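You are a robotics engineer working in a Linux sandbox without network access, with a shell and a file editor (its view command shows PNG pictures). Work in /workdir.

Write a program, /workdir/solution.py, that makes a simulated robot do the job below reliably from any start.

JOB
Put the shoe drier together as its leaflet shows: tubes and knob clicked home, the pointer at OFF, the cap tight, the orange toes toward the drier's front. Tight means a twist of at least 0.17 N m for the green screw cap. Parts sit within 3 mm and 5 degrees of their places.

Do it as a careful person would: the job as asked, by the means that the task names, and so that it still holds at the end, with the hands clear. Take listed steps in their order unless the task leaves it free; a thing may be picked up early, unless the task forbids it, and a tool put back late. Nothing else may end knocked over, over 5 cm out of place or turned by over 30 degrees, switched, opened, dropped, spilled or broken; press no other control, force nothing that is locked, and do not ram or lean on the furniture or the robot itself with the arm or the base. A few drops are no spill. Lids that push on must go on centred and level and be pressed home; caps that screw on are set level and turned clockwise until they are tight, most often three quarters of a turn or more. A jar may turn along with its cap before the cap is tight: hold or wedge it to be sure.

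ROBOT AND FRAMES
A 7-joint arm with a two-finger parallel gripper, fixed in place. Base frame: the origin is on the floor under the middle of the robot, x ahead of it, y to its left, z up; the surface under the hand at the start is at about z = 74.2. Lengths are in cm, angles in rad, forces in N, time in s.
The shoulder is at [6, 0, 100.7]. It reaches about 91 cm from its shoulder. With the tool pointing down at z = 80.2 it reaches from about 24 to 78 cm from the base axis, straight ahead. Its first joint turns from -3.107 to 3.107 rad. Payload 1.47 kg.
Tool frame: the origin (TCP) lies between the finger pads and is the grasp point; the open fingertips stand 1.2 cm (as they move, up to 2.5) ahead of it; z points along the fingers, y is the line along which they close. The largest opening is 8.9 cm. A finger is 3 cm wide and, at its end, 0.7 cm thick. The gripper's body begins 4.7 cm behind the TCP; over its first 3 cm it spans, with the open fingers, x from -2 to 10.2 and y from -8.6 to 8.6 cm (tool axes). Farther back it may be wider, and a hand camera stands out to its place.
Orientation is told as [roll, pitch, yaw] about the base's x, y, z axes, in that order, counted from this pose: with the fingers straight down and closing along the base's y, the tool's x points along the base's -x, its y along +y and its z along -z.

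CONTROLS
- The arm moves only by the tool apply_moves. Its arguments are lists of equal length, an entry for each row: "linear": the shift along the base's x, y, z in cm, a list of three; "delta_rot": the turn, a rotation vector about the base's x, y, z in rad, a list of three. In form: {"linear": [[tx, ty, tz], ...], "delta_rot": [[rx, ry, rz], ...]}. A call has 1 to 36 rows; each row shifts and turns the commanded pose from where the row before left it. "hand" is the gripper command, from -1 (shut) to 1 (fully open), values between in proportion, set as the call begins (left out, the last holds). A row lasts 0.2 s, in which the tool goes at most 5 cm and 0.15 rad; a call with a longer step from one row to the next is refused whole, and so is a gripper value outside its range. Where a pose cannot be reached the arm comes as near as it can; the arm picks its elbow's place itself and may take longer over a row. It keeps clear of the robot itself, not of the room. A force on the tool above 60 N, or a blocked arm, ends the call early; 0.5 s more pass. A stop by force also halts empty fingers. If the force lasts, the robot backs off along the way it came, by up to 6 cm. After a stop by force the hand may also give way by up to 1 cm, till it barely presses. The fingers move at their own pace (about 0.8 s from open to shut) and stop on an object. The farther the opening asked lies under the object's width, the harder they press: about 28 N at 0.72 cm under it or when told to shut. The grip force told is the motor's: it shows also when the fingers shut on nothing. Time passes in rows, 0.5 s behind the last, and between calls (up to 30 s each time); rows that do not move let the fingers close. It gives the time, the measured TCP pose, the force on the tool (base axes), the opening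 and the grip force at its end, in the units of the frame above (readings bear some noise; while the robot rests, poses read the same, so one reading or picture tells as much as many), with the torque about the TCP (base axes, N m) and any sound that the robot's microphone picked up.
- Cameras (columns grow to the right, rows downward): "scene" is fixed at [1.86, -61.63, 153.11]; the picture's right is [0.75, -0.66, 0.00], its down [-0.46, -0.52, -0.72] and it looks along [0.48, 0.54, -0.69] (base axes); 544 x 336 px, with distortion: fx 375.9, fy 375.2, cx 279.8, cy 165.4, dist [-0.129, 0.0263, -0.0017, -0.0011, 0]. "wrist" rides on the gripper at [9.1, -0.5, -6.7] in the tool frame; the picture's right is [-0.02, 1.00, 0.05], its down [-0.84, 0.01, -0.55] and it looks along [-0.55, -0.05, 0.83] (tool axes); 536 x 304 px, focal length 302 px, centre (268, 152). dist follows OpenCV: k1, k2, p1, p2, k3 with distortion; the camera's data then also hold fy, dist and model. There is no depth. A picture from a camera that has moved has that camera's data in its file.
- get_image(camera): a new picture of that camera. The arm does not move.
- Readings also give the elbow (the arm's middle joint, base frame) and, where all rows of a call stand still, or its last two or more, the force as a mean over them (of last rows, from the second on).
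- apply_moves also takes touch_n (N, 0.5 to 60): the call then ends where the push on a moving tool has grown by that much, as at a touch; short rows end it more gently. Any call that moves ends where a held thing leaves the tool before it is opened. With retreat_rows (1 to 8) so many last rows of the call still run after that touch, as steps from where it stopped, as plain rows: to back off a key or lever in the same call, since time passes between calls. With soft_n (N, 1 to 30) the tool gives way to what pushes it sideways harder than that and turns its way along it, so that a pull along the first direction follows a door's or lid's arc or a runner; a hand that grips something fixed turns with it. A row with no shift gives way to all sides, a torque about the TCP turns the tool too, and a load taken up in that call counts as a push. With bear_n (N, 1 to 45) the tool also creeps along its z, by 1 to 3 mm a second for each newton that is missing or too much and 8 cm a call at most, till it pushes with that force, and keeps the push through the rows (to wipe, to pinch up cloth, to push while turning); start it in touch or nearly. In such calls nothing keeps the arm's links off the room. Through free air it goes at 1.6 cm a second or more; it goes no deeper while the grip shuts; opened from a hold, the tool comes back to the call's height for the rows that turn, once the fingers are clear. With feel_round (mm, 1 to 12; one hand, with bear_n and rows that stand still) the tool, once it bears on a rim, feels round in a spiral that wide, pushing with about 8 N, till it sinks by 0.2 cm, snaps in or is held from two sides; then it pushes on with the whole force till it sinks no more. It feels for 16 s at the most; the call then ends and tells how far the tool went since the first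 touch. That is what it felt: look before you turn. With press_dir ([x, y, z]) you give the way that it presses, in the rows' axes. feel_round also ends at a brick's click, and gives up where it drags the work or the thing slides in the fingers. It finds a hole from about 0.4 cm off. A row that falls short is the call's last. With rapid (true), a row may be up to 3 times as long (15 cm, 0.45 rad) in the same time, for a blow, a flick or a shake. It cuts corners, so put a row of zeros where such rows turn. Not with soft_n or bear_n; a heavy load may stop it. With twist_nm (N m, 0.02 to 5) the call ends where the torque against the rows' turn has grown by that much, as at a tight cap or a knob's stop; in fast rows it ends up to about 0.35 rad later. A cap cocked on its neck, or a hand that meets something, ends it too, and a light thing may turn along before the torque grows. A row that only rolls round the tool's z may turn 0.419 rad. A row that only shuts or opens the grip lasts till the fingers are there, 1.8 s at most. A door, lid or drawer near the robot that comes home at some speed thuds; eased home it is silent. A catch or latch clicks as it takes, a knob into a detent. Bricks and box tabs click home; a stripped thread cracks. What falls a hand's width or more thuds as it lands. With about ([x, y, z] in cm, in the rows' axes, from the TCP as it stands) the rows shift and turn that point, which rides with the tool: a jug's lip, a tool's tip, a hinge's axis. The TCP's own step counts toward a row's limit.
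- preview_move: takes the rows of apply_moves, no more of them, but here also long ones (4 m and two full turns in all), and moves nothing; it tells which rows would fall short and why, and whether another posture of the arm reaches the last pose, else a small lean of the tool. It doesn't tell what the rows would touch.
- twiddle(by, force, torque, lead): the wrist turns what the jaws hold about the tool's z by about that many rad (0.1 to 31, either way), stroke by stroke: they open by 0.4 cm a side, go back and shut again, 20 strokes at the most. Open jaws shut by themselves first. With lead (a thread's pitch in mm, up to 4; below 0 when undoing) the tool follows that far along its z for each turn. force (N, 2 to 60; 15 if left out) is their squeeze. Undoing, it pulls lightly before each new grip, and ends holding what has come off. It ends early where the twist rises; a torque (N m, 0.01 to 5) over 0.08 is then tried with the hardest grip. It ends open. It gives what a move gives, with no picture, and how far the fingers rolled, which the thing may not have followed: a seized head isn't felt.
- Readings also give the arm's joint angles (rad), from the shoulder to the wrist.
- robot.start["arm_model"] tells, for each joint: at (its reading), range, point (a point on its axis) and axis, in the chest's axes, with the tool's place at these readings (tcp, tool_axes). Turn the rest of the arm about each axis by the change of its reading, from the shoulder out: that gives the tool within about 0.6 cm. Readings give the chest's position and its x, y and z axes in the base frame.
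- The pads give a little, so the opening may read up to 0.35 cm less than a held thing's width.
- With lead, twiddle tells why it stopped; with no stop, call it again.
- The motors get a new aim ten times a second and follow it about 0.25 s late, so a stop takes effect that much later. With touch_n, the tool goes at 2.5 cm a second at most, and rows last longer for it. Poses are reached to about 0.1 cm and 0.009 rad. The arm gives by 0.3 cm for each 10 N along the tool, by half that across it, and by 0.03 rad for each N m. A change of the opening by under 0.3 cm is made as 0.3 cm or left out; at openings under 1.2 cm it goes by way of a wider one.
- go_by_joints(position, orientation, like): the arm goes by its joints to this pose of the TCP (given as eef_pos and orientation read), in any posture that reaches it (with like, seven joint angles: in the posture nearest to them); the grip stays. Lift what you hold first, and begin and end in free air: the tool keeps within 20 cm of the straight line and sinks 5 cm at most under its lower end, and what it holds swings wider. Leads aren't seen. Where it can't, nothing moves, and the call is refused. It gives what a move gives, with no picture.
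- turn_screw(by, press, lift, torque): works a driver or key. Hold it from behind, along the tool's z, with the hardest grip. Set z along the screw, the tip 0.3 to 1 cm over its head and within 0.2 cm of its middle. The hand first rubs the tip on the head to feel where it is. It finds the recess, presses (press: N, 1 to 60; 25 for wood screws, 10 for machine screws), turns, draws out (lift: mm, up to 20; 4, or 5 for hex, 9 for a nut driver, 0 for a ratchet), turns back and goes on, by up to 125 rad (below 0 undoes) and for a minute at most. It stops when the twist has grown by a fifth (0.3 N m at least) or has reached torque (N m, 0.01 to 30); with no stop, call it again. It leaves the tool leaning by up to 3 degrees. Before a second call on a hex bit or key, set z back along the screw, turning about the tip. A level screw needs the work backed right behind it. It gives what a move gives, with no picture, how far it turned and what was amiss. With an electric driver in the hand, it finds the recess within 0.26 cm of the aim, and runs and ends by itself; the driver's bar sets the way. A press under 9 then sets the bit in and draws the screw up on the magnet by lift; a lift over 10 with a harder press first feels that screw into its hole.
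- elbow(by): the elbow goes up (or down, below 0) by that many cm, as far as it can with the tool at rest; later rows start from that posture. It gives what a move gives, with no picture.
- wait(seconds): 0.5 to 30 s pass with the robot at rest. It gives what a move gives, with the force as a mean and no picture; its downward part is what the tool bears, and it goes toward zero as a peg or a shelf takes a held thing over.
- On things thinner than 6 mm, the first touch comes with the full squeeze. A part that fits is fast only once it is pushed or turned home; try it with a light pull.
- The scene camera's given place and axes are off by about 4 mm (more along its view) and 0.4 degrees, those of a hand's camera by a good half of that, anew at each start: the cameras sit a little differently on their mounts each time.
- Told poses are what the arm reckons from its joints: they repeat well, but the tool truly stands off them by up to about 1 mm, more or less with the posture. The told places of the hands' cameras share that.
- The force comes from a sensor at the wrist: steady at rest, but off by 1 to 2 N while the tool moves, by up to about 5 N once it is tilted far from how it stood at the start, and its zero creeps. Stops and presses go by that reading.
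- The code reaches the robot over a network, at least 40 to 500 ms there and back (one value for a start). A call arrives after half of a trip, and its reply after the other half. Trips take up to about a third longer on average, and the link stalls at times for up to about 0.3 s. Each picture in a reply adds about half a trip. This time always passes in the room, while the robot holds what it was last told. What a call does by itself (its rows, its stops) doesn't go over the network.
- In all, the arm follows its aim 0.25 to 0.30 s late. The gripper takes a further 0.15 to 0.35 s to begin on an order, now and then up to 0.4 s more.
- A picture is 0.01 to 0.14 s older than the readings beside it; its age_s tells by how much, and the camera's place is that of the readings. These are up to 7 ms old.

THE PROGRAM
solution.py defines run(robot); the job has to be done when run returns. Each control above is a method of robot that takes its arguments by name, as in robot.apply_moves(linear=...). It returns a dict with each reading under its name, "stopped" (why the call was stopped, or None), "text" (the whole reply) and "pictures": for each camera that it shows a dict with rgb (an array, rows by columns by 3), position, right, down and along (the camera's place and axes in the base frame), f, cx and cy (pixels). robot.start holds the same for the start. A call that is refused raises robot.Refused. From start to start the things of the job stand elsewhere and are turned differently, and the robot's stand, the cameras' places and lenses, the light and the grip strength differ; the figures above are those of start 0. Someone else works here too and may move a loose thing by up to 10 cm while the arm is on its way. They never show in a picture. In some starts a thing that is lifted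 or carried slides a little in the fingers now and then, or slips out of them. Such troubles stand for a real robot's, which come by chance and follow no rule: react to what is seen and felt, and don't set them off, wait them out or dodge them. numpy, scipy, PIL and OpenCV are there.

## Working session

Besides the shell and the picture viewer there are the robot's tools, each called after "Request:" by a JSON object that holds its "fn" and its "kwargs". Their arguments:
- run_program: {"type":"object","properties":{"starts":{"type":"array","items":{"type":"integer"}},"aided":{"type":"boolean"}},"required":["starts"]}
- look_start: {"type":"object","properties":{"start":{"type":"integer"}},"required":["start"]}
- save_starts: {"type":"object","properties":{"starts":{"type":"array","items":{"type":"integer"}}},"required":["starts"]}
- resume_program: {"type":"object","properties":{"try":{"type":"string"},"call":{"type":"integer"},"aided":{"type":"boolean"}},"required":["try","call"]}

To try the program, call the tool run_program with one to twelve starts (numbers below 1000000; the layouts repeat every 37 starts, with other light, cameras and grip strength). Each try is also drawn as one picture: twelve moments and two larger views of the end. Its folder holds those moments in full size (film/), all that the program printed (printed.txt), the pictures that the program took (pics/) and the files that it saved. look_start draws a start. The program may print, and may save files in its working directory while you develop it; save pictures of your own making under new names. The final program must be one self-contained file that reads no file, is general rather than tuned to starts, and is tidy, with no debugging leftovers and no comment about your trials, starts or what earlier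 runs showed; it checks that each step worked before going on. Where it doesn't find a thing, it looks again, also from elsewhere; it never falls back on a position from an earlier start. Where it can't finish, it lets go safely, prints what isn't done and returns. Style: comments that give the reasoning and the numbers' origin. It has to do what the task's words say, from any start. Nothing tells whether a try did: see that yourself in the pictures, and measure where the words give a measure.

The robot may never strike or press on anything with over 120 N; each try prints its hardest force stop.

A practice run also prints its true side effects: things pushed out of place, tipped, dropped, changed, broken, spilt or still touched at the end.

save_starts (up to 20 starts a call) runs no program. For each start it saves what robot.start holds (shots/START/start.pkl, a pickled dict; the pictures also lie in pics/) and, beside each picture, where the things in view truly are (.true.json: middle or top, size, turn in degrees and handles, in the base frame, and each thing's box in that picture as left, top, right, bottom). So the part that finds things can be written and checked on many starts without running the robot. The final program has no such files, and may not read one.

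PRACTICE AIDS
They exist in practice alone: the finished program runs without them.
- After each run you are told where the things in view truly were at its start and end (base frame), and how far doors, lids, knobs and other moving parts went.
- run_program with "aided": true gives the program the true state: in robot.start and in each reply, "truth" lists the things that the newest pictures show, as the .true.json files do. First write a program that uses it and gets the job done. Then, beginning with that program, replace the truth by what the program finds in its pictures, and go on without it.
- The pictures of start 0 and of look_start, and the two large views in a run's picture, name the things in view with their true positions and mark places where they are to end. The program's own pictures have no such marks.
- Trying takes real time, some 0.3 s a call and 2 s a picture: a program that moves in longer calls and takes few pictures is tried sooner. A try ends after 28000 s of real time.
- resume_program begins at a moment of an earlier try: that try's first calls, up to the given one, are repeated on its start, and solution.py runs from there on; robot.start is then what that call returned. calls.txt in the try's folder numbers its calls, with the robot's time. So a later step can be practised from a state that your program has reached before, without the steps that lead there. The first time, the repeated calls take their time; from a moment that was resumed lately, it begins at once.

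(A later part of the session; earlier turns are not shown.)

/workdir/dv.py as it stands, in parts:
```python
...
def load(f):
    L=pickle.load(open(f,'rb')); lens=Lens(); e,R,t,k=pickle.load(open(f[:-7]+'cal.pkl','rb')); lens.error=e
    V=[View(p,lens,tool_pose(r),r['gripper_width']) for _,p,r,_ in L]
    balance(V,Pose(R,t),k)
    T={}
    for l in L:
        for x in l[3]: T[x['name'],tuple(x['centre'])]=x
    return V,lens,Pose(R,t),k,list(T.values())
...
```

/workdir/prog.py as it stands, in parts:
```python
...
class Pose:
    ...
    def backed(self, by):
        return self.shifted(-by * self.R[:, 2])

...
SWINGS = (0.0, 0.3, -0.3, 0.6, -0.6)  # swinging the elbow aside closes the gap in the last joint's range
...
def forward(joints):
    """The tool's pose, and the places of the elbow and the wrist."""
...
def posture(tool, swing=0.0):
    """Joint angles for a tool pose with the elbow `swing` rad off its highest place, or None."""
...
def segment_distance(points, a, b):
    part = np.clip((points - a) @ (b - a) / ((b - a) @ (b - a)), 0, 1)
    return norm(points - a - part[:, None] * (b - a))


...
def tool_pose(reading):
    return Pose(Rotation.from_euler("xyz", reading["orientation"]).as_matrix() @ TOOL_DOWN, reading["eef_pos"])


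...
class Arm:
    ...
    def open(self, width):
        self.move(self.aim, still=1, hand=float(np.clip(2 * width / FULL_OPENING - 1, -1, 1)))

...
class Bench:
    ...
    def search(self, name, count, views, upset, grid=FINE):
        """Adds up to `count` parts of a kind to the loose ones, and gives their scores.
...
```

```bash
cd /workdir && cat src/90_job.py; cat dev_up.py; cat build.sh; cat nt.sh tr.sh; ls
```

```text
# ---------------------------------------------------------------------------------------------
# The job
# ---------------------------------------------------------------------------------------------

PATIENCE = 8  # so many troubles with one step, and the job is given up


class Job:
    def __init__(self, robot):
        self.arm = Arm(robot)
        self.bench = self.hand = None
        self.todo, self.flaws = list(STEPS), []
        self.upset = set()  # kinds of which one may have fallen
        # A fit to a picture that shows too little can fail numerically; that too is a reason to look again.
        self.mishaps = (Trouble, robot.Refused, ValueError, IndexError, cv2.error)
        self.failed = []    # tool poses of this step's grasps that came to nothing

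    def take_stock(self, views):
        """Finds the loose parts and the clutter; looks from more places if a part is missing."""
        bench, steps = self.bench, [step for step in self.todo if step not in self.bench.fitted]
        if not bench.find_parts(views, steps, self.upset):
            views = views + survey(self.arm, azimuth(bench.base.t), WIDER_RINGS)
            bench.find_parts(views, steps, self.upset)
        bench.map_clutter(views)
        note("stock", [(k.name, p.t.round(1).tolist(), round(p.tilt, 1)) for k, p in bench.loose])

    def find_drier(self, views):
        """Finds the base again, wherever it may have been moved."""
        bench = self.bench
        if bench.refit_base(best_views(views, bench.base.t) or views):
            return
        known, bench.base = bench.base, search_base(views, bench.base.t, bench.base.t[2], [bench.scale])[0]
        if not bench.refit_base(best_views(views, bench.base.t) or views):
            bench.base = known
            raise Trouble("the drier's base is not to be seen")

    def check_nozzles(self):
        """Looks at the drier from all sides. Only the nozzles are not held fast, so only they can have come off."""
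        bench = self.bench
        views = views_from(self.arm, round_about(bench.base.t, SAFE_HEIGHT + 6))
        self.find_drier(views)
        for step in [step for step in bench.fitted if "nozzle" in step.name]:
            if not bench.looks_seated(step, views):
                self.forget(step)
        return views

    def forget(self, step):
        """The step's part is not in its seat after all."""
        del self.bench.fitted[step]
        self.todo = [other for other in STEPS if other in self.todo or other is step]
        self.upset.add(step.name)

    def recover(self, turn):
        """After a trouble nothing is taken for granted: everything is looked for anew, `turn` rad farther round."""
        arm, bench = self.arm, self.bench
        self.free_hand()
        views = survey(arm, azimuth(bench.base.t) + turn, RINGS)
        self.find_drier(views)
        views += self.check_nozzles()
        for step in self.todo[:1]:  # its part may sit in the seat, if only by having dropped into it
            bench.fitted[step] = step.stop
            if not (bench.looks_seated(step, views[-4:])
                    and ("nozzle" in step.name or self.hand.feels_seated(step, step.stop))):
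                self.forget(step)
        self.take_stock(views)

    def plan(self, part, goals):
        bench = self.bench

        def penalty(grasp):
            tool = part.pose @ grasp.hold
            return 1.5 * sum(norm(tool.t - bad.t) < 1 and norm(rot_vector(tool.R @ bad.R.T)) < 0.3 for bad in self.failed)

        options = [grasp._replace(cost=grasp.cost + penalty(grasp))
                   for grasp in grasps(part, bench.scale, bench.floor_under(part))]
        return choose(sorted(options, key=lambda g: g.cost), bench.obstacles(but=part), part, goals, self.arm.joints)

    def take(self, plan, insist):
        note("PLAN", plan.part.kind.name, plan.goal.t[2] > self.bench.table + 1.7 and plan.goal.tilt < 1, plan.cost, plan.grasp.cost, np.degrees(plan.grasp.lean))
        self.failed.append(plan.part.pose @ plan.grasp.hold)
        self.hand.pick(plan, insist)

    def rearrange(self, parts, insist):
        """Stands one of these parts up on a free place; failing that, lays or drags it where it is easier to take."""
        for state, part in itertools.product((UPRIGHT, LYING), parts):
            plan = self.plan(part, resting_goals(self.bench, part, state))
            if plan:
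                self.take(plan, insist)
                return self.hand.put_down(plan.goal)
        for part in parts:
            plan = drag_plan(self.bench, part)
            if plan:
                note("DRAG", plan[2], plan[0].R[:, 2])
                return self.hand.drag(part, *plan)
        raise Trouble("there is no way to take it")

    def fetch(self, step, insist):
        """Takes a part for the step so that it can be fitted, and gives its pose in the seat.

        One that has fallen over, stands far out or is hemmed in is rearranged first.
        """
        bench = self.bench
        for _ in range(10):
            parts = sorted((part for part in bench.loose if part.kind.name == step.name), key=lambda p: p.pose.tilt)
            if not parts:
                raise Trouble("it is not to be seen")
            unsure, goals = [part for part in parts if part in bench.unsure], fitting_goals(self.arm, bench, step)
            plans = [self.plan(part, goals) for part in parts if part.pose.tilt < 0.3 and part not in unsure]
            if any(plans):
                plan = min(filter(None, plans), key=lambda p: p.cost)
                self.take(plan, insist)
                return plan.goal
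            if unsure:
                self.hand.inspect(unsure[0])
            else:
                self.rearrange(parts, insist)
        raise Trouble("there is no grasp that reaches its seat")

    def install(self, step, insist):
        bench, hand = self.bench, self.hand
        if step not in bench.fitted:
            goal = self.fetch(step, insist)
            self.arm.sounds.clear()
            hand.insert(step, goal)
            bench.fitted[step] = step.stop
            hand.let_go()
            if not bench.looks_seated(step, [hand.look_at_base()]):
                raise Trouble("it is not seen in its seat")
        if step.name == "knob" and not hand.snapped():
            hand.point_knob(step)
        if step.name in SNAPPING:
            hand.press(step)
        if step.name == "knob" and abs(hand.pointer_error(step)) > np.radians(5):
            self.flaws.append("the pointer at OFF")  # the light base would come up with the knob: it has to stay
        if step.name == "cap":
            hand.screw(step)
        bench.fitted[step] = step.home

    def free_hand(self):
        """Leaves the hand empty and open, high over the table."""
        arm, hand = self.arm, self.hand
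        try:
            if hand.held:
                arm.shut()
                if arm.opening > 0.5:
                    hand.set_aside()
        except self.mishaps:
            if hand.held and arm.opening > 0.5:
                hand.leave_here()
        if hand.grasp:
            hand.let_go()
        rise(arm)
        arm.open(FULL_OPENING)

    def work(self):
        self.bench, views = find_base(self.arm)
        self.hand = Hand(self.arm, self.bench)
        self.take_stock(views)
        troubles = 0
        for _ in range(4 * PATIENCE):
            try:
                if troubles:
                    self.recover(0.12 * (troubles % 3 - 1))
                while self.todo:
                    self.install(self.todo[0], insist=troubles > 1)
                    self.todo.pop(0)
                    troubles, self.failed = 0, []
                self.free_hand()
                self.check_nozzles()
                if not self.todo:
                    return
                raise Trouble("it has come off again")
            except self.mishaps as trouble:
                print(f"{self.todo[0].name if self.todo else 'last look'}: {trouble}")
                note("TROUBLE", trouble if isinstance(trouble, Trouble) else __import__("traceback").format_exc()[-600:])
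                troubles += 1
                self.upset.update(step.name for step in self.todo[:1])
                if troubles == PATIENCE:
                    break
        self.free_hand()


def note(*words):
    pass


def run(robot):
    job = Job(robot)
    try:
        job.work()
    except job.mishaps as trouble:
        print(trouble)
    left = job.flaws + [step.name for step in job.todo]
    print("Not done: " + ", ".join(left) if left else "The shoe drier is put together.")


# ======== practice: lay parts down, drag them, stand them up again; then stop ========
_stock = Job.take_stock
class _Stop(BaseException): pass
def _setup(self, views):
    _stock(self, views); b = self.bench
    rng = np.random.default_rng(int(abs(self.arm.robot.start['eef_pos'][1] * 100)))
    for name, R in [('orange nozzle', rot([-1.65, 0, 0])), [('blue nozzle', rot([1.73, 0, 0])), ('orange nozzle', rot([1.28, 0, 0])), ('orange nozzle', rot_y(1.5))][rng.integers(3)], [('filter', rot_y(1.57)), ('short tube', rot_y(1.57))][rng.integers(2)]]:
        k = b.kinds[name]; at = k.resting(R)
        try:
            for part in [p for p in b.loose if p.kind is k]:
                ob = b.obstacles(but=part)
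                free = [(c + rng.random() * 2, Pose(rot_z(azimuth(s) + y), s)) for c, s in b.free_spots(part.pose.t, ob) for y in np.radians(range(0, 360, 45))]
                for share in (1, .85, .7):
                    rests = [k.resting(rot(rot_vector(at.R) * share) @ rot_z(t)) for t in k.twins]
                    plan = self.plan(part, lambda g: [(c, pl @ r, 2.0) for r in rests if shortfall(k, r, g) is not None for c, pl in free])
                    if plan: break
                if plan: break
            note('SETUP', name, -at.R[2], plan and plan.goal.t)
            if not plan: continue
            self.take(plan, False); self.hand.put_down(plan.goal); self.failed = []
            for n in range(6):
                part = b.loose[-1]; self.hand.inspect(part); part = b.loose[-1]
                if part.pose.tilt < .3: note('SETUP STANDS'); break
                d = n == 0 and rng.random() < .6 and drag_plan(b, part)
                if d: note('DRAG', d[2]); self.hand.drag(part, *d)
                else: self.rearrange([part], False)
        except Trouble as e:
            note('SETUPFAIL', e); self.free_hand(); self.upset.add(name); _stock(self, survey(self.arm, azimuth(b.base.t), RINGS))
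    self.free_hand(); raise Trouble('practice over')
Job.take_stock = _setup
#!/bin/bash
cd /workdir; cat src/*.py > prog.py; cp prog.py solution.py
if [ "$1" = dev ]; then cat dev.py >> solution.py; fi
#!/bin/bash
# compact notes of a run
grep '^#' runs/$1/trace.txt | grep -vE '^# base (0\.[7-9]|1\.)' | sed -E 's/^# //; s/ +/ /g; s/\[ /[/g; s/ \]/]/g; s/([0-9]\.[0-9][0-9])[0-9]+/\1/g; s/np.float64//g; s/^stock.*/stock/; s/^REFUSED ([a-z_]+).*/REFUSED \1/; s/([^0-9])0\./\1./g' | tr '\n' '|' | sed 's/|PLAN/\nPLAN/g'; echo
#!/bin/bash
# tr.sh RUN PATTERN BEFORE AFTER : compact trace round the first match
grep -B$3 -A$4 -m${5:-1} -E "$2" runs/$1/trace.txt | grep -v '^# base' | sed -E 's/ T=\[[^]]*\]//; s/ mF=(None|\[[^]]*\])//; s/apply //; s/ t=[0-9.]+//; s/\{\} //; s/([0-9]\.[0-9][0-9])[0-9]+/\1/g; s/, /,/g' | cut -c1-210
b1.py
b2.py
ba.py
base9.pkl
build.sh
dev.py
dev_lay.py
dev_up.py
dv.py
e1.py
e10.py
e11.py
e12.py
e13.py
e14.py
e15.py
e2.py
e3.py
e4.py
e5.py
e6.py
e7.py
e8.py
e9.py
ed.py
exp1.py
kin0.py
lay.py
lf.py
lf2.py
lib0.py
mont.py
nt.sh
pics
pk.py
prog.py
prog_old.py
runs
sh1.py
shots
shp.py
solution.py
src
st.py
start0
survey_collect.py
t1.py
t10.py
t11.py
t12.py
t13.py
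t14.py
t15.py
t16.py
t17.py
t18.py
t19.py
t2.py
t20.py
t21.py
t22.py
t23.py
t24.py
t25.py
t26.py
t27.py
t28.py
t29.py
t3.py
t30.py
t31.py
t32.py
t33.py
t34.py
t35.py
t36.py
t37.py
t38.py
t39.py
t4.py
t40.py
t5.py
t6.py
t7.py
t8.py
t9.py
tab.py
tr.sh
v
```

```bash
cd /workdir; cat dev.py; ls runs | tail -30; grep -h REFUSED runs/01[1-6]*/trace.txt | cut -c1-260 | sed -E 's/[0-9.]+/N/g' | sort | uniq -c | sort -rn | head -20
```

```text
# ======== dev hooks ========
import pickle as _pk, traceback as _tb, time as _tm
np.set_printoptions(precision=3, suppress=True, linewidth=220)
_LOG = []; _TXT = []; _ST = {}
_SKIP = ('time','eef_pos','orientation','wrist_force','torque','gripper_width','grasp_force','joint angles','elbow','chest position','chest axes',"joints allow a turn about the tool's z of",'mean force','stopped','stops so far')
def note(*w):
    _TXT.append('# ' + ' '.join('%.3f' % x if isinstance(x, (float, np.floating)) else str(x) for x in w))
class _Spy:
    def __init__(s, r): s._r = r; s.start = r.start; s.Refused = r.Refused; s.last = r.start; s.n = 0
    def __getattr__(s, name):
        def call(**kw):
            try: r = getattr(s._r, name)(**kw)
            except s._r.Refused as e:
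                _TXT.append('# REFUSED %s %s %s' % (name, e, kw if name != 'apply_moves' else '')); raise
            s.n += 1
            if name == 'get_image':
                j = _ST.get('job'); b = j and j.bench
                p = dict(r['pictures'][kw['camera']]); p['rgb'] = cv2.imencode('.png', p['rgb'])[1]
                _LOG.append(dict(n=s.n, pic=p, reading={k: v for k, v in s.last.items() if k not in ('pictures', 'truth')}, truth=r.get('truth'),
                                 held=j and j.hand and j.hand.held and (j.hand.held.kind.name, j.hand.held.pose.R, j.hand.held.pose.t), base=b and (b.base.R, b.base.t, b.scale),
                                 parts=b and [(k.name, q.R, q.t) for k, q in b.parts()], lens=j and (j.arm.lens.error.copy(), j.arm.lens.gain.copy())))
                _TXT.append('  %d look[%d]' % (s.n, len(_LOG) - 1))
            elif 'eef_pos' in r:
                s.last = r
                ex = [l for l in r['text'].split('\n') if l.split(':')[0] not in _SKIP and not l.startswith('stopped')]
                _TXT.append('  %d %s %s t=%s p=%s o=%s F=%s mF=%s T=%s w=%s j7=%s ez=%s %s %s' % (s.n, name[:5], {k: v for k, v in kw.items() if np.ndim(v) == 0}, r['time'], r['eef_pos'], r['orientation'], r['wrist_force'], r.get('mean force'), r['torque'], r['gripper_width'], r['joint angles'][6], r['elbow'][2], (r['stopped'] or '')[:110], ex or ''))
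            return r
        return call
_run = run; _init = Job.__init__
def _i(self, robot):
    _init(self, robot); _ST['job'] = self
Job.__init__ = _i
def run(robot):
    t0 = _tm.process_time()
    try: _run(_Spy(robot))
    except Exception: print(_tb.format_exc()[-700:]); _TXT.append(_tb.format_exc())
    note('cpu', _tm.process_time() - t0)
    open('trace.txt', 'w').write('\n'.join(_TXT) + '\n'); _pk.dump(_LOG, open('log.pkl', 'wb'))
012_start7
013_start17
013_start18
013_start20
013_start22
013_start23
014_start24
014_start25
014_start26
014_start27
014_start28
014_start29
014_start30
014_start31
014_start32
014_start33
014_start35
014_start36
015_start17
015_start18
015_start19
015_start20
015_start21
015_start22
015_start24
016_start19
016_start20
016_start26
016_start30
016_start33
      3 # REFUSED go_by_joints it found no way there; nothing moved {'position': [N, N, N], 'orientation': [Ne-N, N, -N], 'like': [N, N
      3 # REFUSED go_by_joints it found no way there; nothing moved {'position': [-N, N, N], 'orientation': [N, N, N], 'like': [N, -N, N, N, N, N
      2 # REFUSED go_by_joints it found no way there; nothing moved {'position': [N, N, N], 'orientation': [N, N, -N], 'like': [N, N, N, N
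      2 # REFUSED go_by_joints it found no way there; nothing moved {'position': [N, N, N], 'orientation': [N, -N, N], 'like': [N, -N, N, N
      2 # REFUSED go_by_joints it found no way there; nothing moved {'position': [N, -N, N], 'orientation': [Ne-N, N, N], 'like': [-N, N,
      2 # REFUSED go_by_joints it found no way there; nothing moved {'position': [N, -N, N], 'orientation': [N, N, N], 'like': [-N, -N, N, N
      1 # REFUSED go_by_joints it found no way there; nothing moved {'position': [N, N, N], 'orientation': [Ne-N, N, N], 'like': [N, N, 
      1 # REFUSED go_by_joints it found no way there; nothing moved {'position': [N, N, N], 'orientation': [Ne-N, N, N], 'like': [N, N,
      1 # REFUSED go_by_joints it found no way there; nothing moved {'position': [N, N, N], 'orientation': [Ne-N, N, N], 'like': [N, N
      1 # REFUSED go_by_joints it found no way there; nothing moved {'position': [N, N, N], 'orientation': [Ne-N, N, -N], 'like': [N, -N
      1 # REFUSED go_by_joints it found no way there; nothing moved {'position': [N, N, N], 'orientation': [Ne-N, -N, -N], 'like': [N, N
      1 # REFUSED go_by_joints it found no way there; nothing moved {'position': [N, N, N], 'orientation': [-Ne-N, N, N], 'like': [N, N, N
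      1 # REFUSED go_by_joints it found no way there; nothing moved {'position': [N, N, N], 'orientation': [-Ne-N, N, N], 'like': [N, N
      1 # REFUSED go_by_joints it found no way there; nothing moved {'position': [N, N, N], 'orientation': [-Ne-N, N, -N], 'like': [N, N
      1 # REFUSED go_by_joints it found no way there; nothing moved {'position': [N, N, N], 'orientation': [-Ne-N, N, -N], 'like': [-N, N
      1 # REFUSED go_by_joints it found no way there; nothing moved {'position': [N, N, N], 'orientation': [-Ne-N, N, -N], 'like': [-N, -N
      1 # REFUSED go_by_joints it found no way there; nothing moved {'position': [N, N, N], 'orientation': [-Ne-N, -N, N], 'like': [N, -N
      1 # REFUSED go_by_joints it found no way there; nothing moved {'position': [N, N, N], 'orientation': [-Ne-N, -N, -N], 'like': [N, -N
      1 # REFUSED go_by_joints it found no way there; nothing moved {'position': [N, N, N], 'orientation': [-N, N, -N], 'like': [N, N, 
      1 # REFUSED go_by_joints it found no way there; nothing moved {'position': [N, N, N], 'orientation': [-N, N, -N], 'like': [N, N,
```

```bash
cd /workdir && for r in runs/01[1-6]*; do n=$(grep -c REFUSED $r/trace.txt); m=$(grep -ci "out of reach" $r/trace.txt); b=$(grep -ci "blocked" $r/trace.txt); echo -n "$(basename $r):$n/$m/$b "; done; echo; ./tr.sh 016_start19 "out of reach" 6 22
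```

```text
011_start0:1/0/0 011_start1:0/0/0 011_start10:0/0/0 011_start3:0/0/0 011_start4:0/0/0 011_start5:0/0/0 011_start6:0/0/0 011_start7:0/0/0 011_start8:0/0/0 011_start9:0/0/0 012_start11:0/0/0 012_start12:0/0/0 012_start14:0/0/0 012_start15:0/0/0 012_start16:1/0/0 012_start4:0/0/0 012_start6:0/0/0 012_start7:0/0/0 013_start17:0/0/0 013_start18:0/0/0 013_start20:1/0/0 013_start22:0/0/0 013_start23:8/6/0 014_start24:0/0/0 014_start25:0/0/0 014_start26:0/0/0 014_start27:2/0/0 014_start28:0/1/0 014_start29:0/0/0 014_start30:0/0/0 014_start31:0/0/0 014_start32:0/0/0 014_start33:0/0/0 014_start35:0/0/0 014_start36:0/0/0 015_start17:1/0/0 015_start18:1/0/0 015_start19:4/0/0 015_start20:3/0/0 015_start21:3/0/0 015_start22:3/0/0 015_start24:0/0/0 016_start19:3/7/1 016_start20:3/1/2 016_start26:0/0/0 016_start30:3/0/0 016_start33:4/1/0 
  71 p=[8.72,38.65,87.64] o=[-0.08,-0.11,0.18] F=[-0.3,-0.2,0.1] w=8.86 j7=-1.67 ez=130.39  
  72 p=[8.29,36.72,86.7] o=[-0.03,-0.29,-0.21] F=[-0.6,0.2,0.5] w=8.86 j7=-1.08 ez=130.4  
  73 p=[8.2,35.39,86.12] o=[0.19,-0.39,-0.65] F=[-1.0,0.5,0.9] w=8.86 j7=-0.49 ez=130.31  
  74 p=[8.2,34.65,86.04] o=[0.50,-0.31,-1.09] F=[-1.9,0.8,1.3] w=8.86 j7=0.09 ez=130.29  
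  75 p=[8.12,34.59,86.42] o=[0.71,-0.03,-1.41] F=[-1.7,1.7,1.8] w=8.86 j7=0.67 ez=130.29  
  76 p=[7.58,35.14,87.01] o=[0.79,0.36,-1.63] F=[-2.0,2.0,1.9] w=8.86 j7=1.29 ez=130.3  
  77 p=[6.55,35.94,87.85] o=[0.68,0.75,-1.83] F=[-2.6,2.8,2.2] w=8.86 j7=1.87 ez=130.4  ["out of reach,approached as far as the arm can: row 4 (row 4: the arm would meet the robot's body; short by 0.2 cm and 0.
  78 p=[6.54,35.94,87.86] o=[0.68,0.75,-1.83] F=[-2.4,2.8,2.1] w=8.86 j7=1.87 ez=130.4  ["out of reach,approached as far as the arm can: row 1 (row 1: the arm would meet the robot's body; short by 0.6 cm and 0.
# REFUSED go_by_joints it found no way there; nothing moved {'position': [4.42,37.18,81.06],'orientation': [-0.02,1.10,-2.53],'like': [2.13,0.17,0.0,2.64,-1.47,1.11,2.80]}
  79 p=[7.3,35.89,85.88] o=[0.79,0.64,-1.74] F=[-2.6,3.0,2.6] w=8.86 j7=1.78 ez=130.09  ["out of reach,approached as far as the arm can: row 2 (row 2: the arm would meet the robot's body; short by 2.1 cm and 0.
  80 p=[7.13,35.93,85.37] o=[0.77,0.66,-1.76] F=[-2.6,2.7,2.4] w=8.86 j7=1.82 ez=130.09  ["out of reach,approached as far as the arm can: row 1 (row 1: the arm would meet the robot's body; short by 1.6 cm and 0
  81 {'hand': 0.30} p=[7.13,35.92,85.38] o=[0.75,0.66,-1.77] F=[-2.2,2.8,2.3] w=5.77 j7=1.82 ez=130.08  
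  82 look[27]
# refit orange nozzle 0.86 [0.04 0.03 0.   ]
# REFUSED go_by_joints it found no way there; nothing moved {'position': [4.42,37.18,77.84],'orientation': [-0.02,1.10,-2.53],'like': [1.35,0.42,0.77,2.60,-1.63,1.38,2.89]}
  83 p=[7.14,35.92,85.37] o=[0.75,0.66,-1.77] F=[-2.4,2.8,2.3] w=5.77 j7=1.82 ez=130.08  ["out of reach,approached as far as the arm can: row 1 (row 1: the arm would meet the robot's body; short by 1.4 cm and 0
  84 p=[6.43,36.02,84.69] o=[0.69,0.71,-1.81] F=[-2.4,2.6,2.2] w=5.77 j7=1.90 ez=130.11  ["out of reach,approached as far as the arm can: row 1 (row 1: the arm would meet the robot's body; short by 1.0 cm and 0
  85 {'hand': 0.30} p=[6.45,36.0,84.7] o=[0.69,0.70,-1.81] F=[-2.3,2.7,2.1] w=5.77 j7=1.90 ez=130.11  
  86 look[28]
# refit orange nozzle 0.87 [0.01 0.03 0.   ]
  87 p=[6.45,36.0,84.69] o=[0.69,0.70,-1.81] F=[-2.3,2.6,2.1] w=5.77 j7=1.90 ez=130.11  ["out of reach,approached as far as the arm can: row 1 (row 1: the arm would meet the robot's body; short by 1.6 cm and 0.
  88 {'touch_n': 6} p=[8.71,37.81,84.05] o=[0.69,0.70,-1.81] F=[-2.5,2.4,2.2] w=5.77 j7=1.89 ez=129.91  
  89 {'hand': -1.0} p=[8.73,37.8,84.04] o=[0.69,0.70,-1.81] F=[-2.6,2.3,2.1] w=0.0 j7=1.89 ez=129.91  
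# grip -3.61
# SETUPFAIL the fingers did not close on it as planned
  90 {'hand': 0.03} p=[8.73,37.8,84.04] o=[0.69,0.70,-1.81] F=[-2.6,2.5,2.1] w=4.58 j7=1.89 ez=129.91  
  91 p=[6.43,35.96,84.71] o=[0.69,0.70,-1.81] F=[-2.4,2.6,2.1] w=4.58 j7=1.90 ez=130.09  
  92 go_by p=[8.53,37.09,84.94] o=[1.00,0.25,-1.35] F=[-2.8,2.6,2.3] w=4.58 j7=1.30 ez=129.69 the arm was blocked (arm near the robot's body); the commanded pose is now the measured one 
# cpu 38.37
```

```bash
cd /workdir && cat > t41.py <<'EOF'
import re,glob,ast,sys
from prog import *
np.set_printoptions(precision=2,suppress=True,linewidth=200)
for f in sorted(glob.glob('runs/01[1-6]*/trace.txt')):
    L=open(f).read().split('\n')
    for i,l in enumerate(L):
        if l.startswith('# REFUSED go_by'):
            kw=ast.literal_eval(l[l.index('{'):])
            prev=next(x for x in L[i::-1] if ' p=[' in x)
            p=ast.literal_eval(re.search(r' p=(\[.*?\])',prev).group(1)); o=ast.literal_eval(re.search(r' o=(\[.*?\])',prev).group(1))
            a=tool_pose(dict(eef_pos=p,orientation=o)); b=tool_pose(dict(eef_pos=kw['position'],orientation=kw['orientation']))
            j7=float(re.search(r'j7=(\S+)',prev).group(1))
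            qa=[q for q in (posture(a,s) for s in SWINGS) if q is not None]
            qa=min(qa,key=lambda q:abs(q[6]-j7)) if qa else None
            qb=np.array(kw['like'])
            dev=sink=None
            if qa is not None:
                P=np.array([forward(q)[0].t for q in np.linspace(qa,qb,30)])
                dev=round(segment_distance(P,a.t,b.t+1e-6).max(),1); sink=round(min(a.t[2],b.t[2])-P[:,2].min(),1)
            print(f[5:16],a.t.round(),b.t.round(),qa,qb,dev,sink)
EOF
python3 t41.py | sed -E 's/ +/ /g'; grep -hi "out of reach" runs/01[1-6]*/trace.txt | sed -E 's/.*p=(\[[^]]*\]) o=(\[[^]]*\]).*out of reach/\1 \2/' | cut -c1-220
```

```text
011_start0/ [ 61. 14. 124.] [ 54. -17. 124.] [0.19 0.34 0. 0.87 0.13 1.7 2.71] [-0.31 0.03 0. 1.29 -0.05 1.57 -2.94] 2.5 0.0
012_start16 [ 79. 29. 102.] [ 45. 0. 102.] [ 0.53 0.85 0. 0.9 -0.75 1.03 1.25] [-0.42 -0.27 0. 2.3 0.79 1.38 -2.03] 10.2 2.5
013_start20 [ 3. 40. 119.] [ 3. 42. 79.] [ 1.21 -0.78 0. 2.53 1.33 0.43 -1.43] [0.34 0.69 0.94 2.85 2.87 1.26 2.56] 15.2 -0.0
013_start23 [52. 6. 88.] [46. 12. 88.] [ 0.1 -0.06 0. 2.53 1.72 0.34 1.06] [-0.06 0.21 0. 2.16 0.73 1.27 -2.41] 5.9 -0.0
013_start23 [ 66. 15. 105.] [ 7. 55. 105.] [ 1.53 0.28 -1.4 2.07 1.73 0.52 1.42] [ 1.33 0.33 0. 1.45 0.5 1.53 -1.93] 17.3 1.7
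013_start23 [45. 39. 97.] [-8. 18. 94.] [0.78 0.29 0. 1.68 0. 1.17 1.26] [ 2.22 -0.92 0. 2.81 0. 1.25 2.21] 14.1 0.0
013_start23 [-5. 23. 96.] [-10. 21. 94.] [ 2.02 -0.8 0. 2.71 -0.01 1.23 2.07] [ 2.24 -0.74 0. 2.73 0. 1.15 0.72] 0.2 0.0
013_start23 [-7. 25. 96.] [-13. 18. 94.] [ 2.46 -0.69 -0.34 2.63 -0.24 1.18 0.83] [ 2.39 -0.74 0. 2.73 0. 1.15 -0.72] 0.5 0.0
013_start23 [-8. 26. 97.] [-11. 15. 94.] [ 2.83 -0.8 -0.61 2.57 -0.43 1.28 0.11] [ 2.41 -0.92 0. 2.81 0. 1.25 -2.21] 1.5 0.0
013_start23 [ -6. 28. 100.] [-11. 15. 106.] [ 2.69 -0.79 -0.59 2.5 -0.38 1.32 -0.42] [ 2.41 -0.89 0. 2.46 0. 1.57 -2.21] 1.2 0.0
013_start23 [ -6. 28. 112.] [-11. 15. 109.] [ 2.7 -0.72 -0.47 2.15 -0.28 1.62 -0.45] [ 2.41 -0.86 0. 2.37 0. 1.64 -2.21] 1.0 0.0
014_start27 [ 35. -25. 112.] [ 15. -37. 112.] [-0.36 -0.73 -0.25 2.38 -0.25 1.03 0.2 ] [-1.33 -0.71 0. 2.39 -0. 1. 0. ] 1.7 -0.0
014_start27 [ 35. -25. 112.] [ 15. -37. 112.] [-0.36 -0.73 -0.25 2.38 -0.25 1.03 0.2 ] [-1.34 -0.71 0. 2.39 -0. 1. 0. ] 1.7 -0.0
015_start17 [11. 46. 83.] [24. 35. 83.] [ 1.66 0.28 0. 2.16 -0.68 0.91 -0.94] [ 1.51 0.04 0. 2.72 -1.66 0.96 2.69] 1.0 0.1
015_start18 [38. 29. 83.] [63. -7. 83.] [ 0.93 -0. 0. 2.69 -2.05 0.67 2.64] [ 0.08 0.62 0. 1.64 -0.66 1.14 -0.98] 8.6 -0.0
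015_start19 [ 3. 44. 88.] [37. 28. 88.] [ 1.19 0.14 0. 2.39 1.23 1.17 -2.47] [ 0.61 -0.16 0. 2.58 0.86 0.56 1.49] 3.6 1.6
015_start19 [ 7. 43. 78.] [ 7. 43. 104.] [ 1.54 0.69 0.48 1.95 -1.07 1.57 2.78] [ 2. 0.16 0. 1.86 -0.84 1.77 2.26] 2.1 -0.0
015_start19 [22. 74. 90.] [33. 26. 90.] [1.17 0.97 0. 0.95 0.84 1.11 1.52] [ 0.53 0.37 0. 1.85 0.37 1.72 -2.75] 6.7 1.8
015_start19 [47. 36. 85.] [43. 34. 85.] [0.62 0.43 0. 1.81 0.3 0.99 1.24] [ 0.29 0.75 0. 1.69 1.03 1.66 -2.53] 3.0 3.0
015_start20 [37. 59. 84.] [31. 21. 84.] [0.89 0.83 0. 1.27 0.71 1.18 1.19] [ 0.24 -0.28 0. 2.91 1.44 0.87 -2.48] 7.6 -0.0
015_start20 [39. 20. 83.] [30. 27. 83.] [ 0.09 0.36 0. 2.21 0.87 1.37 -2.64] [ 0.74 -0.22 0. 2.8 1.1 0.45 1.27] 2.2 0.6
015_start20 [-2. 58. 80.] [ 5. 62. 81.] [1.59 0.69 0. 1.57 0.37 1.05 1.24] [ 1.22 1.15 0. 1.05 1.06 1.66 -2.29] 1.7 1.3
015_start21 [ 33. -13. 91.] [ 33. -13. 103.] [-1.03 -0.53 0. 2.9 1.07 1.13 -2.25] [-1.5 -0.8 0.28 2.69 1.06 1.63 -2.04] 0.9 -0.0
015_start21 [ 33. -13. 103.] [ 33. -13. 109.] [-1.5 -0.81 0.28 2.7 1.06 1.63 -2.04] [-1.51 -0.82 0.24 2.55 1.03 1.74 -1.93] 0.1 -0.0
015_start21 [36. 46. 85.] [33. 45. 85.] [ 1.05 0.3 0. 2.1 -0.5 0.56 -1.86] [ 1.37 0.34 0. 2.31 -1.78 1.07 2.64] 4.7 3.1
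015_start22 [ 64. -15. 85.] [ 65. -18. 85.] [-0.58 0.87 0. 1.34 0.95 1.52 -2.3 ] [-0.44 0.56 0. 1.71 0.7 0.85 1.39] 1.3 1.2
015_start22 [ 52. -27. 88.] [ 64. -15. 88.] [-0.62 0.38 0. 1.8 0.26 1.1 0.98] [-0.64 0.97 0. 1.23 1.11 1.74 -2.29] 2.4 2.3
015_start22 [64. -6. 94.] [64. -7. 94.] [-0.25 0.48 0. 1.51 0.44 1.27 1.22] [-0.51 0.84 0. 1.29 1.1 1.79 -2.25] 2.2 1.9
016_start19 [10. 41. 89.] [ 4. 37. 89.] [ 1.48 -0.09 0. 2.38 0. 0.85 -2.25] [ 2.15 -0.12 0. 2.7 -1.35 1.16 2.53] 5.2 3.1
016_start19 [ 7. 36. 88.] [ 4. 37. 81.] [ 2.05 -0.12 0. 2.66 -1.17 1.11 1.86] [ 2.14 0.18 0. 2.65 -1.47 1.11 2.8 ] 0.3 -0.0
016_start19 [ 7. 36. 85.] [ 4. 37. 78.] [ 2.03 -0.02 0. 2.63 -1.17 1.1 1.82] [ 1.35 0.43 0.78 2.61 -1.64 1.38 2.9 ] 2.0 -0.0
016_start20 [26. 37. 83.] [28. 27. 83.] [ 1.15 0.3 0. 2.03 -0.13 1.18 -0.24] [ 1.46 0.46 0. 2.21 -0.85 1.56 2.78] 2.8 2.1
016_start20 [28. 27. 79.] [26. 27. 81.] [ 1.42 0.55 0. 2.18 -0.83 1.46 2.82] [ 0.47 -0.1 0. 2.86 1.56 0.9 0.47] 15.2 2.3
016_start20 [50. 44. 91.] [49. 48. 91.] [ 0.07 0.43 0.76 1.93 -0.47 0.53 -2.93] [ 0.51 1.01 0. 0.96 0.97 1.69 -2.1 ] 6.8 5.4
016_start30 [34. 52. 91.] [36. 18. 91.] [ 1.3 0.28 0. 2.1 -1.54 0.81 2.2 ] [ 1.12 -0.35 0. 2.85 -1.39 1.14 -0.71] 2.2 -0.0
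016_start30 [69. 39. 95.] [32. 56. 95.] [ 0.66 0.76 0. 1.13 -0.5 0.96 1.14] [ 1.37 0.66 0. 1.27 -0.66 1.47 -1.14] 3.5 0.9
016_start30 [34. 56. 93.] [35. 52. 93.] [ 1.28 0.67 0. 1.25 -0.51 1.39 -1.17] [ 0.79 0.33 0. 2.08 1.69 0.99 -2.36] 10.9 5.5
016_start33 [ 32. -13. 79.] [ 32. -13. 124.] [-1.26 -0.38 0.92 2.93 1.03 0.48 1.57] [-0.6 -0.59 0. 1.82 0.15 1.76 2.31] 12.8 -0.0
016_start33 [ 66. -31. 124.] [ 43. -19. 80.] [-0.48 0.23 0. 1.3 0. 0.3 0. ] [-1.86 0.66 1.01 2.89 2.88 1.23 2.56] 15.2 -0.0
016_start33 [ 49. -31. 125.] [ 46. -21. 125.] [-0.79 0.05 0. 1.3 0.39 1.49 1.89] [-0.82 -0.59 0. 2.26 1.11 0.36 -1.17] 10.4 0.0
016_start33 [ 46. -21. 125.] [ 43. -19. 80.] None [-1.86 0.66 1.01 2.89 2.88 1.23 2.56] None None
[-4.81, 22.57, 96.05] [0.0, 0.009, 3.096], approached as far as the arm can: row 5 (row 5: the arm would meet the robot's body; short by 2.9 cm and 0.035 rad)"]
[-8.48, 25.51, 97.25] [-0.007, 0.017, -0.752], approached as far as the arm can: row 4 (row 4: the arm would meet the robot's body; short by 0.7 cm and 0.122 rad)"]
[-8.47, 25.53, 97.25] [-0.007, 0.017, -0.752], approached as far as the arm can: row 1 (row 1: the arm would meet the robot's body; short by 0.8 cm and 0.14 rad)"]
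[-5.5, 27.58, 99.73] [-0.021, 0.045, -0.4], approached as far as the arm can: row 5 (row 5: the arm would meet the robot's body; short by 0.3 cm and 0.052 rad)"]
[-5.51, 27.59, 99.73] [-0.021, 0.045, -0.4], approached as far as the arm can: row 1 (row 1: the arm would meet the robot's body; short by 0.7 cm and 0.14 rad)"]
[-5.51, 27.59, 99.73] [-0.021, 0.045, -0.391], approached as far as the arm can: row 1 (row 1: the arm would meet the robot's body; short by 0.6 cm and 0.122 rad)"]
[45.23, 32.17, 86.26] [-0.003, 0.011, -0.049], approached as far as the arm can: row 1 (row 1: joint 7 at its end (1 is at the shoulder); short by 0.2 cm and 0.052 rad)']
[6.55, 35.94, 87.85] [0.681, 0.751, -1.831], approached as far as the arm can: row 4 (row 4: the arm would meet the robot's body; short by 0.2 cm and 0.052 rad)"]
[6.54, 35.94, 87.86] [0.681, 0.751, -1.831], approached as far as the arm can: row 1 (row 1: the arm would meet the robot's body; short by 0.6 cm and 0.122 rad)"]
[7.3, 35.89, 85.88] [0.791, 0.649, -1.742], approached as far as the arm can: row 2 (row 2: the arm would meet the robot's body; short by 2.1 cm and 0.14 rad)"]
[7.13, 35.93, 85.37] [0.77, 0.668, -1.765], approached as far as the arm can: row 1 (row 1: the arm would meet the robot's body; short by 1.6 cm and 0.105 rad)"]
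[7.14, 35.92, 85.37] [0.759, 0.669, -1.77], approached as far as the arm can: row 1 (row 1: the arm would meet the robot's body; short by 1.4 cm and 0.14 rad)"]
[6.43, 36.02, 84.69] [0.691, 0.71, -1.815], approached as far as the arm can: row 1 (row 1: the arm would meet the robot's body; short by 1.0 cm and 0.07 rad)"]
[6.45, 36.0, 84.69] [0.691, 0.708, -1.815], approached as far as the arm can: row 1 (row 1: the arm would meet the robot's body; short by 1.6 cm and 0.122 rad)"]
[18.1, 19.02, 76.61] [0.743, 0.496, 2.437], approached as far as the arm can: row 3 (row 3: the arm would meet the robot's body; short by 1.0 cm and 0.122 rad)"]
[41.29, -18.45, 81.46] [0.002, 1.309, 2.662], approached as far as the arm can: row 2 (row 2: the arm would meet the robot's body; short by 2.0 cm and 0.0 rad)"]
```

View /workdir/start0/pics/000_scene.png

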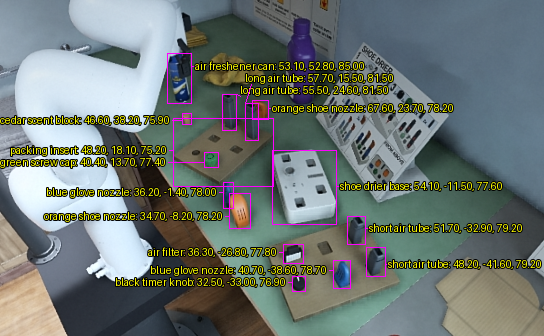

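```bash
cd /workdir && ls runs/016_start19 runs/016_start19/film
```

```text
runs/016_start19:
calls.txt
film
film.png
log.pkl
pics
printed.txt
solution.py
trace.txt

runs/016_start19/film:
00_0s.png
01_5s.png
02_16s.png
03_22s.png
04_38s.png
05_76s.png
06_87s.png
07_100s.png
08_114s.png
09_126s.png
10_141s.png
11_157s.png
```

View /workdir/runs/016_start19/film.png

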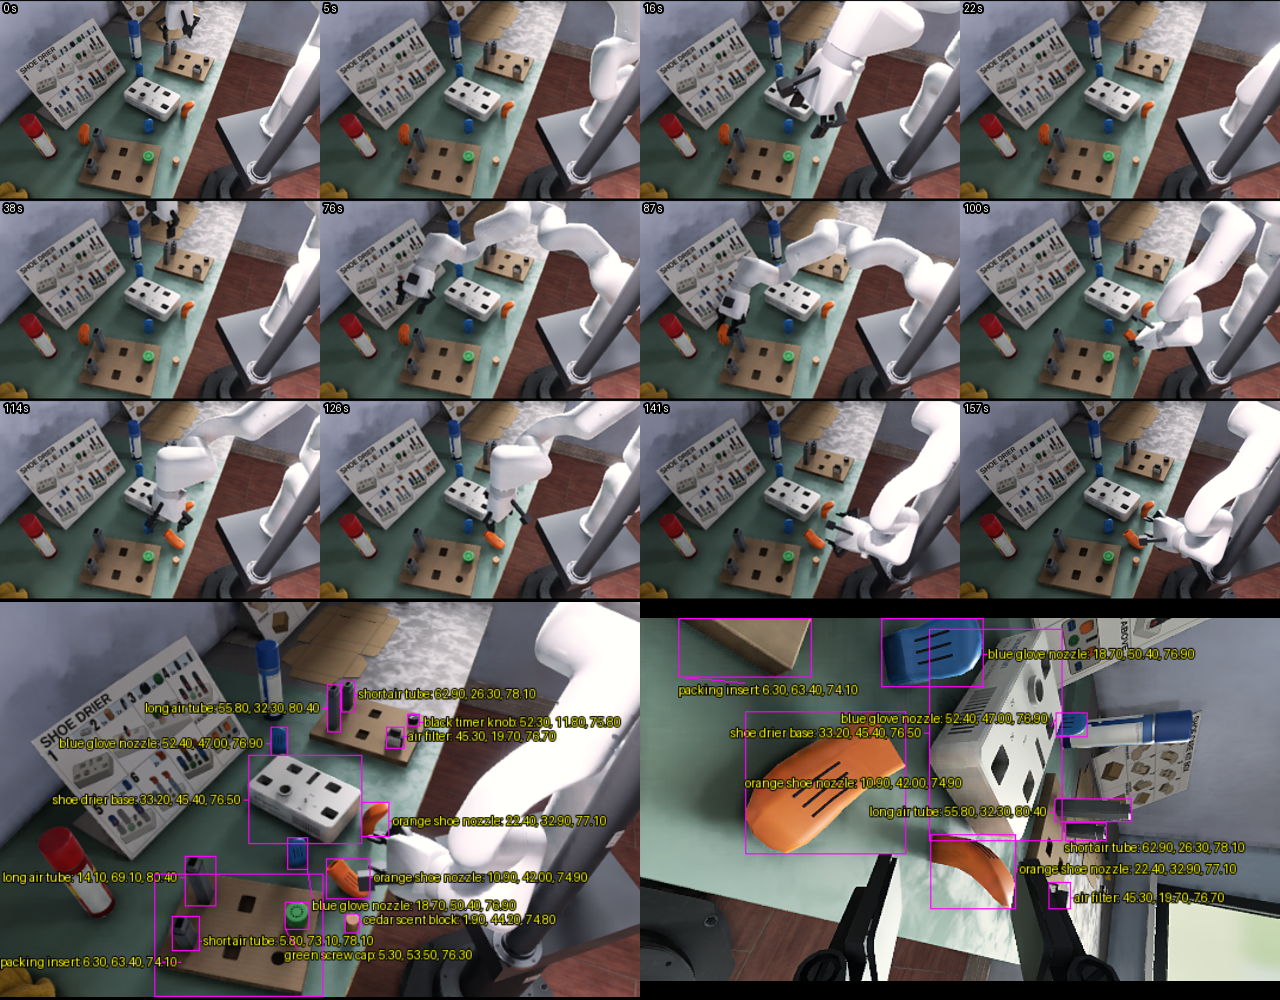

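```bash
cd /workdir && cat > t42.py <<'EOF'
import re,glob,ast,sys
from prog import *
np.set_printoptions(precision=1,suppress=True,linewidth=200)
d=[]
for f in sorted(glob.glob('runs/01[1-6]*/trace.txt')):
    L=[l for l in open(f).read().split('\n') if ' p=[' in l]
    for a,b in zip(L,L[1:]):
        if 'go_by' in b:
            d.append(abs(float(re.search(r'j7=(\S+)',a).group(1))-float(re.search(r'j7=(\S+)',b).group(1))))
        if "would meet" in b:
            p=ast.literal_eval(re.search(r' p=(\[.*?\])',b).group(1)); o=ast.literal_eval(re.search(r' o=(\[.*?\])',b).group(1))
            t=tool_pose(dict(eef_pos=p,orientation=o))
            print(f[5:16],t.t,'back',t.backed(24.7).t,'cam',t(np.array([9,0,-7.])))
d=np.sort(d); print(len(d),d[-40:])
EOF
python3 t42.py; python3 - <<'EOF'
import pickle,numpy as np
s=pickle.load(open('/workdir/shots/0/start.pkl','rb'))
print([k for k in s]); print([j['range'] for j in s['arm_model']['joints']] if 'joints' in s['arm_model'] else s['arm_model'])
EOF
cat t20.py
```

```text
013_start23 [-4.8 22.6 96. ] back [ -5.   22.6 120.7] cam [  4.1  22.2 103.1]
013_start23 [-8.5 25.5 97.2] back [ -8.1  25.3 121.9] cam [-14.9  31.6 104.4]
013_start23 [-8.5 25.5 97.2] back [ -8.   25.4 121.9] cam [-14.9  31.6 104.4]
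013_start23 [-5.5 27.6 99.7] back [ -4.3  27.6 124.4] cam [-13.4  31.1 107.1]
013_start23 [-5.5 27.6 99.7] back [ -4.3  27.6 124.4] cam [-13.4  31.1 107.1]
013_start23 [-5.5 27.6 99.7] back [ -4.3  27.6 124.4] cam [-13.5  31.  107.1]
016_start19 [ 6.5 35.9 87.8] back [-11.8  27.3 101.9] cam [ 3.  39.8 98. ]
016_start19 [ 6.5 35.9 87.9] back [-11.9  27.3 101.9] cam [ 3.  39.8 98. ]
016_start19 [ 7.3 35.9 85.9] back [-11.8  28.5  99.7] cam [ 3.1 40.9 95.2]
016_start19 [ 7.1 35.9 85.4] back [-11.9  28.5  99.3] cam [ 3.1 40.7 94.9]
016_start19 [ 7.1 35.9 85.4] back [-11.7  28.4  99.4] cam [ 3.2 40.7 94.9]
016_start19 [ 6.4 36.  84.7] back [-11.8  27.8  99.1] cam [ 2.9 40.3 94.6]
016_start19 [ 6.5 36.  84.7] back [-11.8  27.8  99.1] cam [ 2.9 40.3 94.6]
016_start20 [18.1 19.  76.6] back [22.3 37.4 92.6] cam [25.3 19.1 85.4]
016_start33 [ 41.3 -18.4  81.5] back [20.1 -7.4 87.9] cam [ 37.4 -16.4  92. ]
7498 [4.5 4.5 4.5 4.5 4.5 4.5 4.5 4.5 4.5 4.5 4.5 4.5 4.6 4.6 4.6 4.7 4.7 4.7 4.7 4.7 4.7 4.7 4.7 4.7 4.8 4.9 4.9 4.9 4.9 5.  5.  5.  5.  5.  5.1 5.1 5.2 5.4 5.6 5.6]
['stopped', 'text', 'time', 'eef_pos', 'orientation', 'wrist_force', 'torque', 'gripper_width', 'grasp_force', 'joint angles', 'elbow', 'chest position', 'chest axes', 'pictures', 'arm_model']
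{'at': [1.54479, -0.54297, -0.75573, 2.07537, -0.36565, 1.4844, -2.24432], 'range': [[-3.05433, 3.05433], [-2.02458, 2.05949], [-3.05433, 3.05433], [-0.05236, 3.15905], [-3.05433, 3.05433], [-1.65806, 3.10669], [-3.05433, 3.05433]], 'point': [[6.0, 0.0, 0.0], [6.0, 0.0, 0.0], [5.61, -15.13, 25.09], [9.29, -11.96, 27.06], [33.09, 13.5, 31.38], [33.09, 13.5, 31.38], [37.85, 19.44, 21.69]], 'axis': [[0.0, 0.0, 1.0], [-0.9997, 0.026, 0.0], [-0.0134, -0.5165, 0.8562], [-0.7122, 0.6059, 0.3544], [0.6209, 0.7793, -0.0847], [-0.7822, 0.623, -0.002], [0.0026, 0.0, -1.0]], 'slides': [False, False, False, False, False, False, False], 'tcp': [37.89, 19.44, 6.71], 'tool_axes': [[-1.0, -0.001, -0.0026], [-0.001, 1.0, 0.0], [0.0026, 0.0, -1.0]]}
# Monte-Carlo: planning coverage for fallen parts between their pick place and their seat
from dv import *
from multiprocessing import Pool
def one(arg):
    f,seed=arg; rng=np.random.default_rng(seed)
    b,a,T=pickle.load(open(f,'rb')); b.unsure=set(); b.mistaken=[]; t0=time.process_time()
    b.kinds={n:Kind(n,b.scale) for n in SECTIONS}; b.loose=[Part(b.kinds[k.name],p) for k,p in b.loose]
    def plan(part,goals): return choose(sorted(grasps(part,b.scale,b.floor_under(part)),key=lambda g:g.cost),b.obstacles(but=part),part,goals,a.joints)
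    n=seed%12
    for s in STEPS[:n+1]:
        part=[p for p in b.loose if p.kind.name==s.name][0]; b.loose.remove(part)
        if s is not STEPS[n]: b.fitted[s]=s.home
    k=part.kind; A=[x for x in k.attitudes(LYING) if (k.round and k.name!='cedar' or abs(x.R[2,2])<.9) and (k.round or min(abs(x.R[2,:2]))<.3)]
    tree=cKDTree(b.obstacles().points); seat=b.base(b.seat(s,0).t)
    while True:
        p=part.pose.t+rng.uniform(.2,1)*(seat-part.pose.t)+rng.normal(0,5,3); p[2]=b.floor(p); at=A[rng.integers(len(A))]
        pose=Pose(rot_z(rng.uniform(0,7)),p)@at; sk=pose(k.skin); hi=sk[sk[:,2]>p[2]+.7]
        if tree.query(hi)[0].min()>.5 and all(b.floor(q)<=p[2] for q in sk[::5]): break
    part=Part(k,pose); b.loose.append(part); r=''
    for _ in range(5):
        q=plan(part,resting_goals(b,part,UPRIGHT))
        if q: r+='S%.0f'%q.cost; break
        q=plan(part,resting_goals(b,part,LYING))
        if q: r+='l'; new=q.goal
        else:
            q=drag_plan(b,part)
            if not q: r+='NONE'; break
            r+='d'; new=part.pose.shifted(q[2])
        b.loose.remove(part); part=Part(k,new); b.loose.append(part)
    return '%d:%s %s%s@%.0f %s %.0fs'%(seed,f.split('start')[1][:-4],k.name[:3],(-at.R[2]).round(1).tolist() if 'S' not in r else '',p[2]-b.table,r,time.process_time()-t0)
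F=list({f.split('start')[1]:f for f in sorted(glob.glob('v/b_*.pkl'))}.values())
if __name__=='__main__':
  with Pool(2) as p: print(' | '.join(p.map(one,[(F[(i*7+i//12)%len(F)],i) for i in eval(sys.argv[1])],1)))
```

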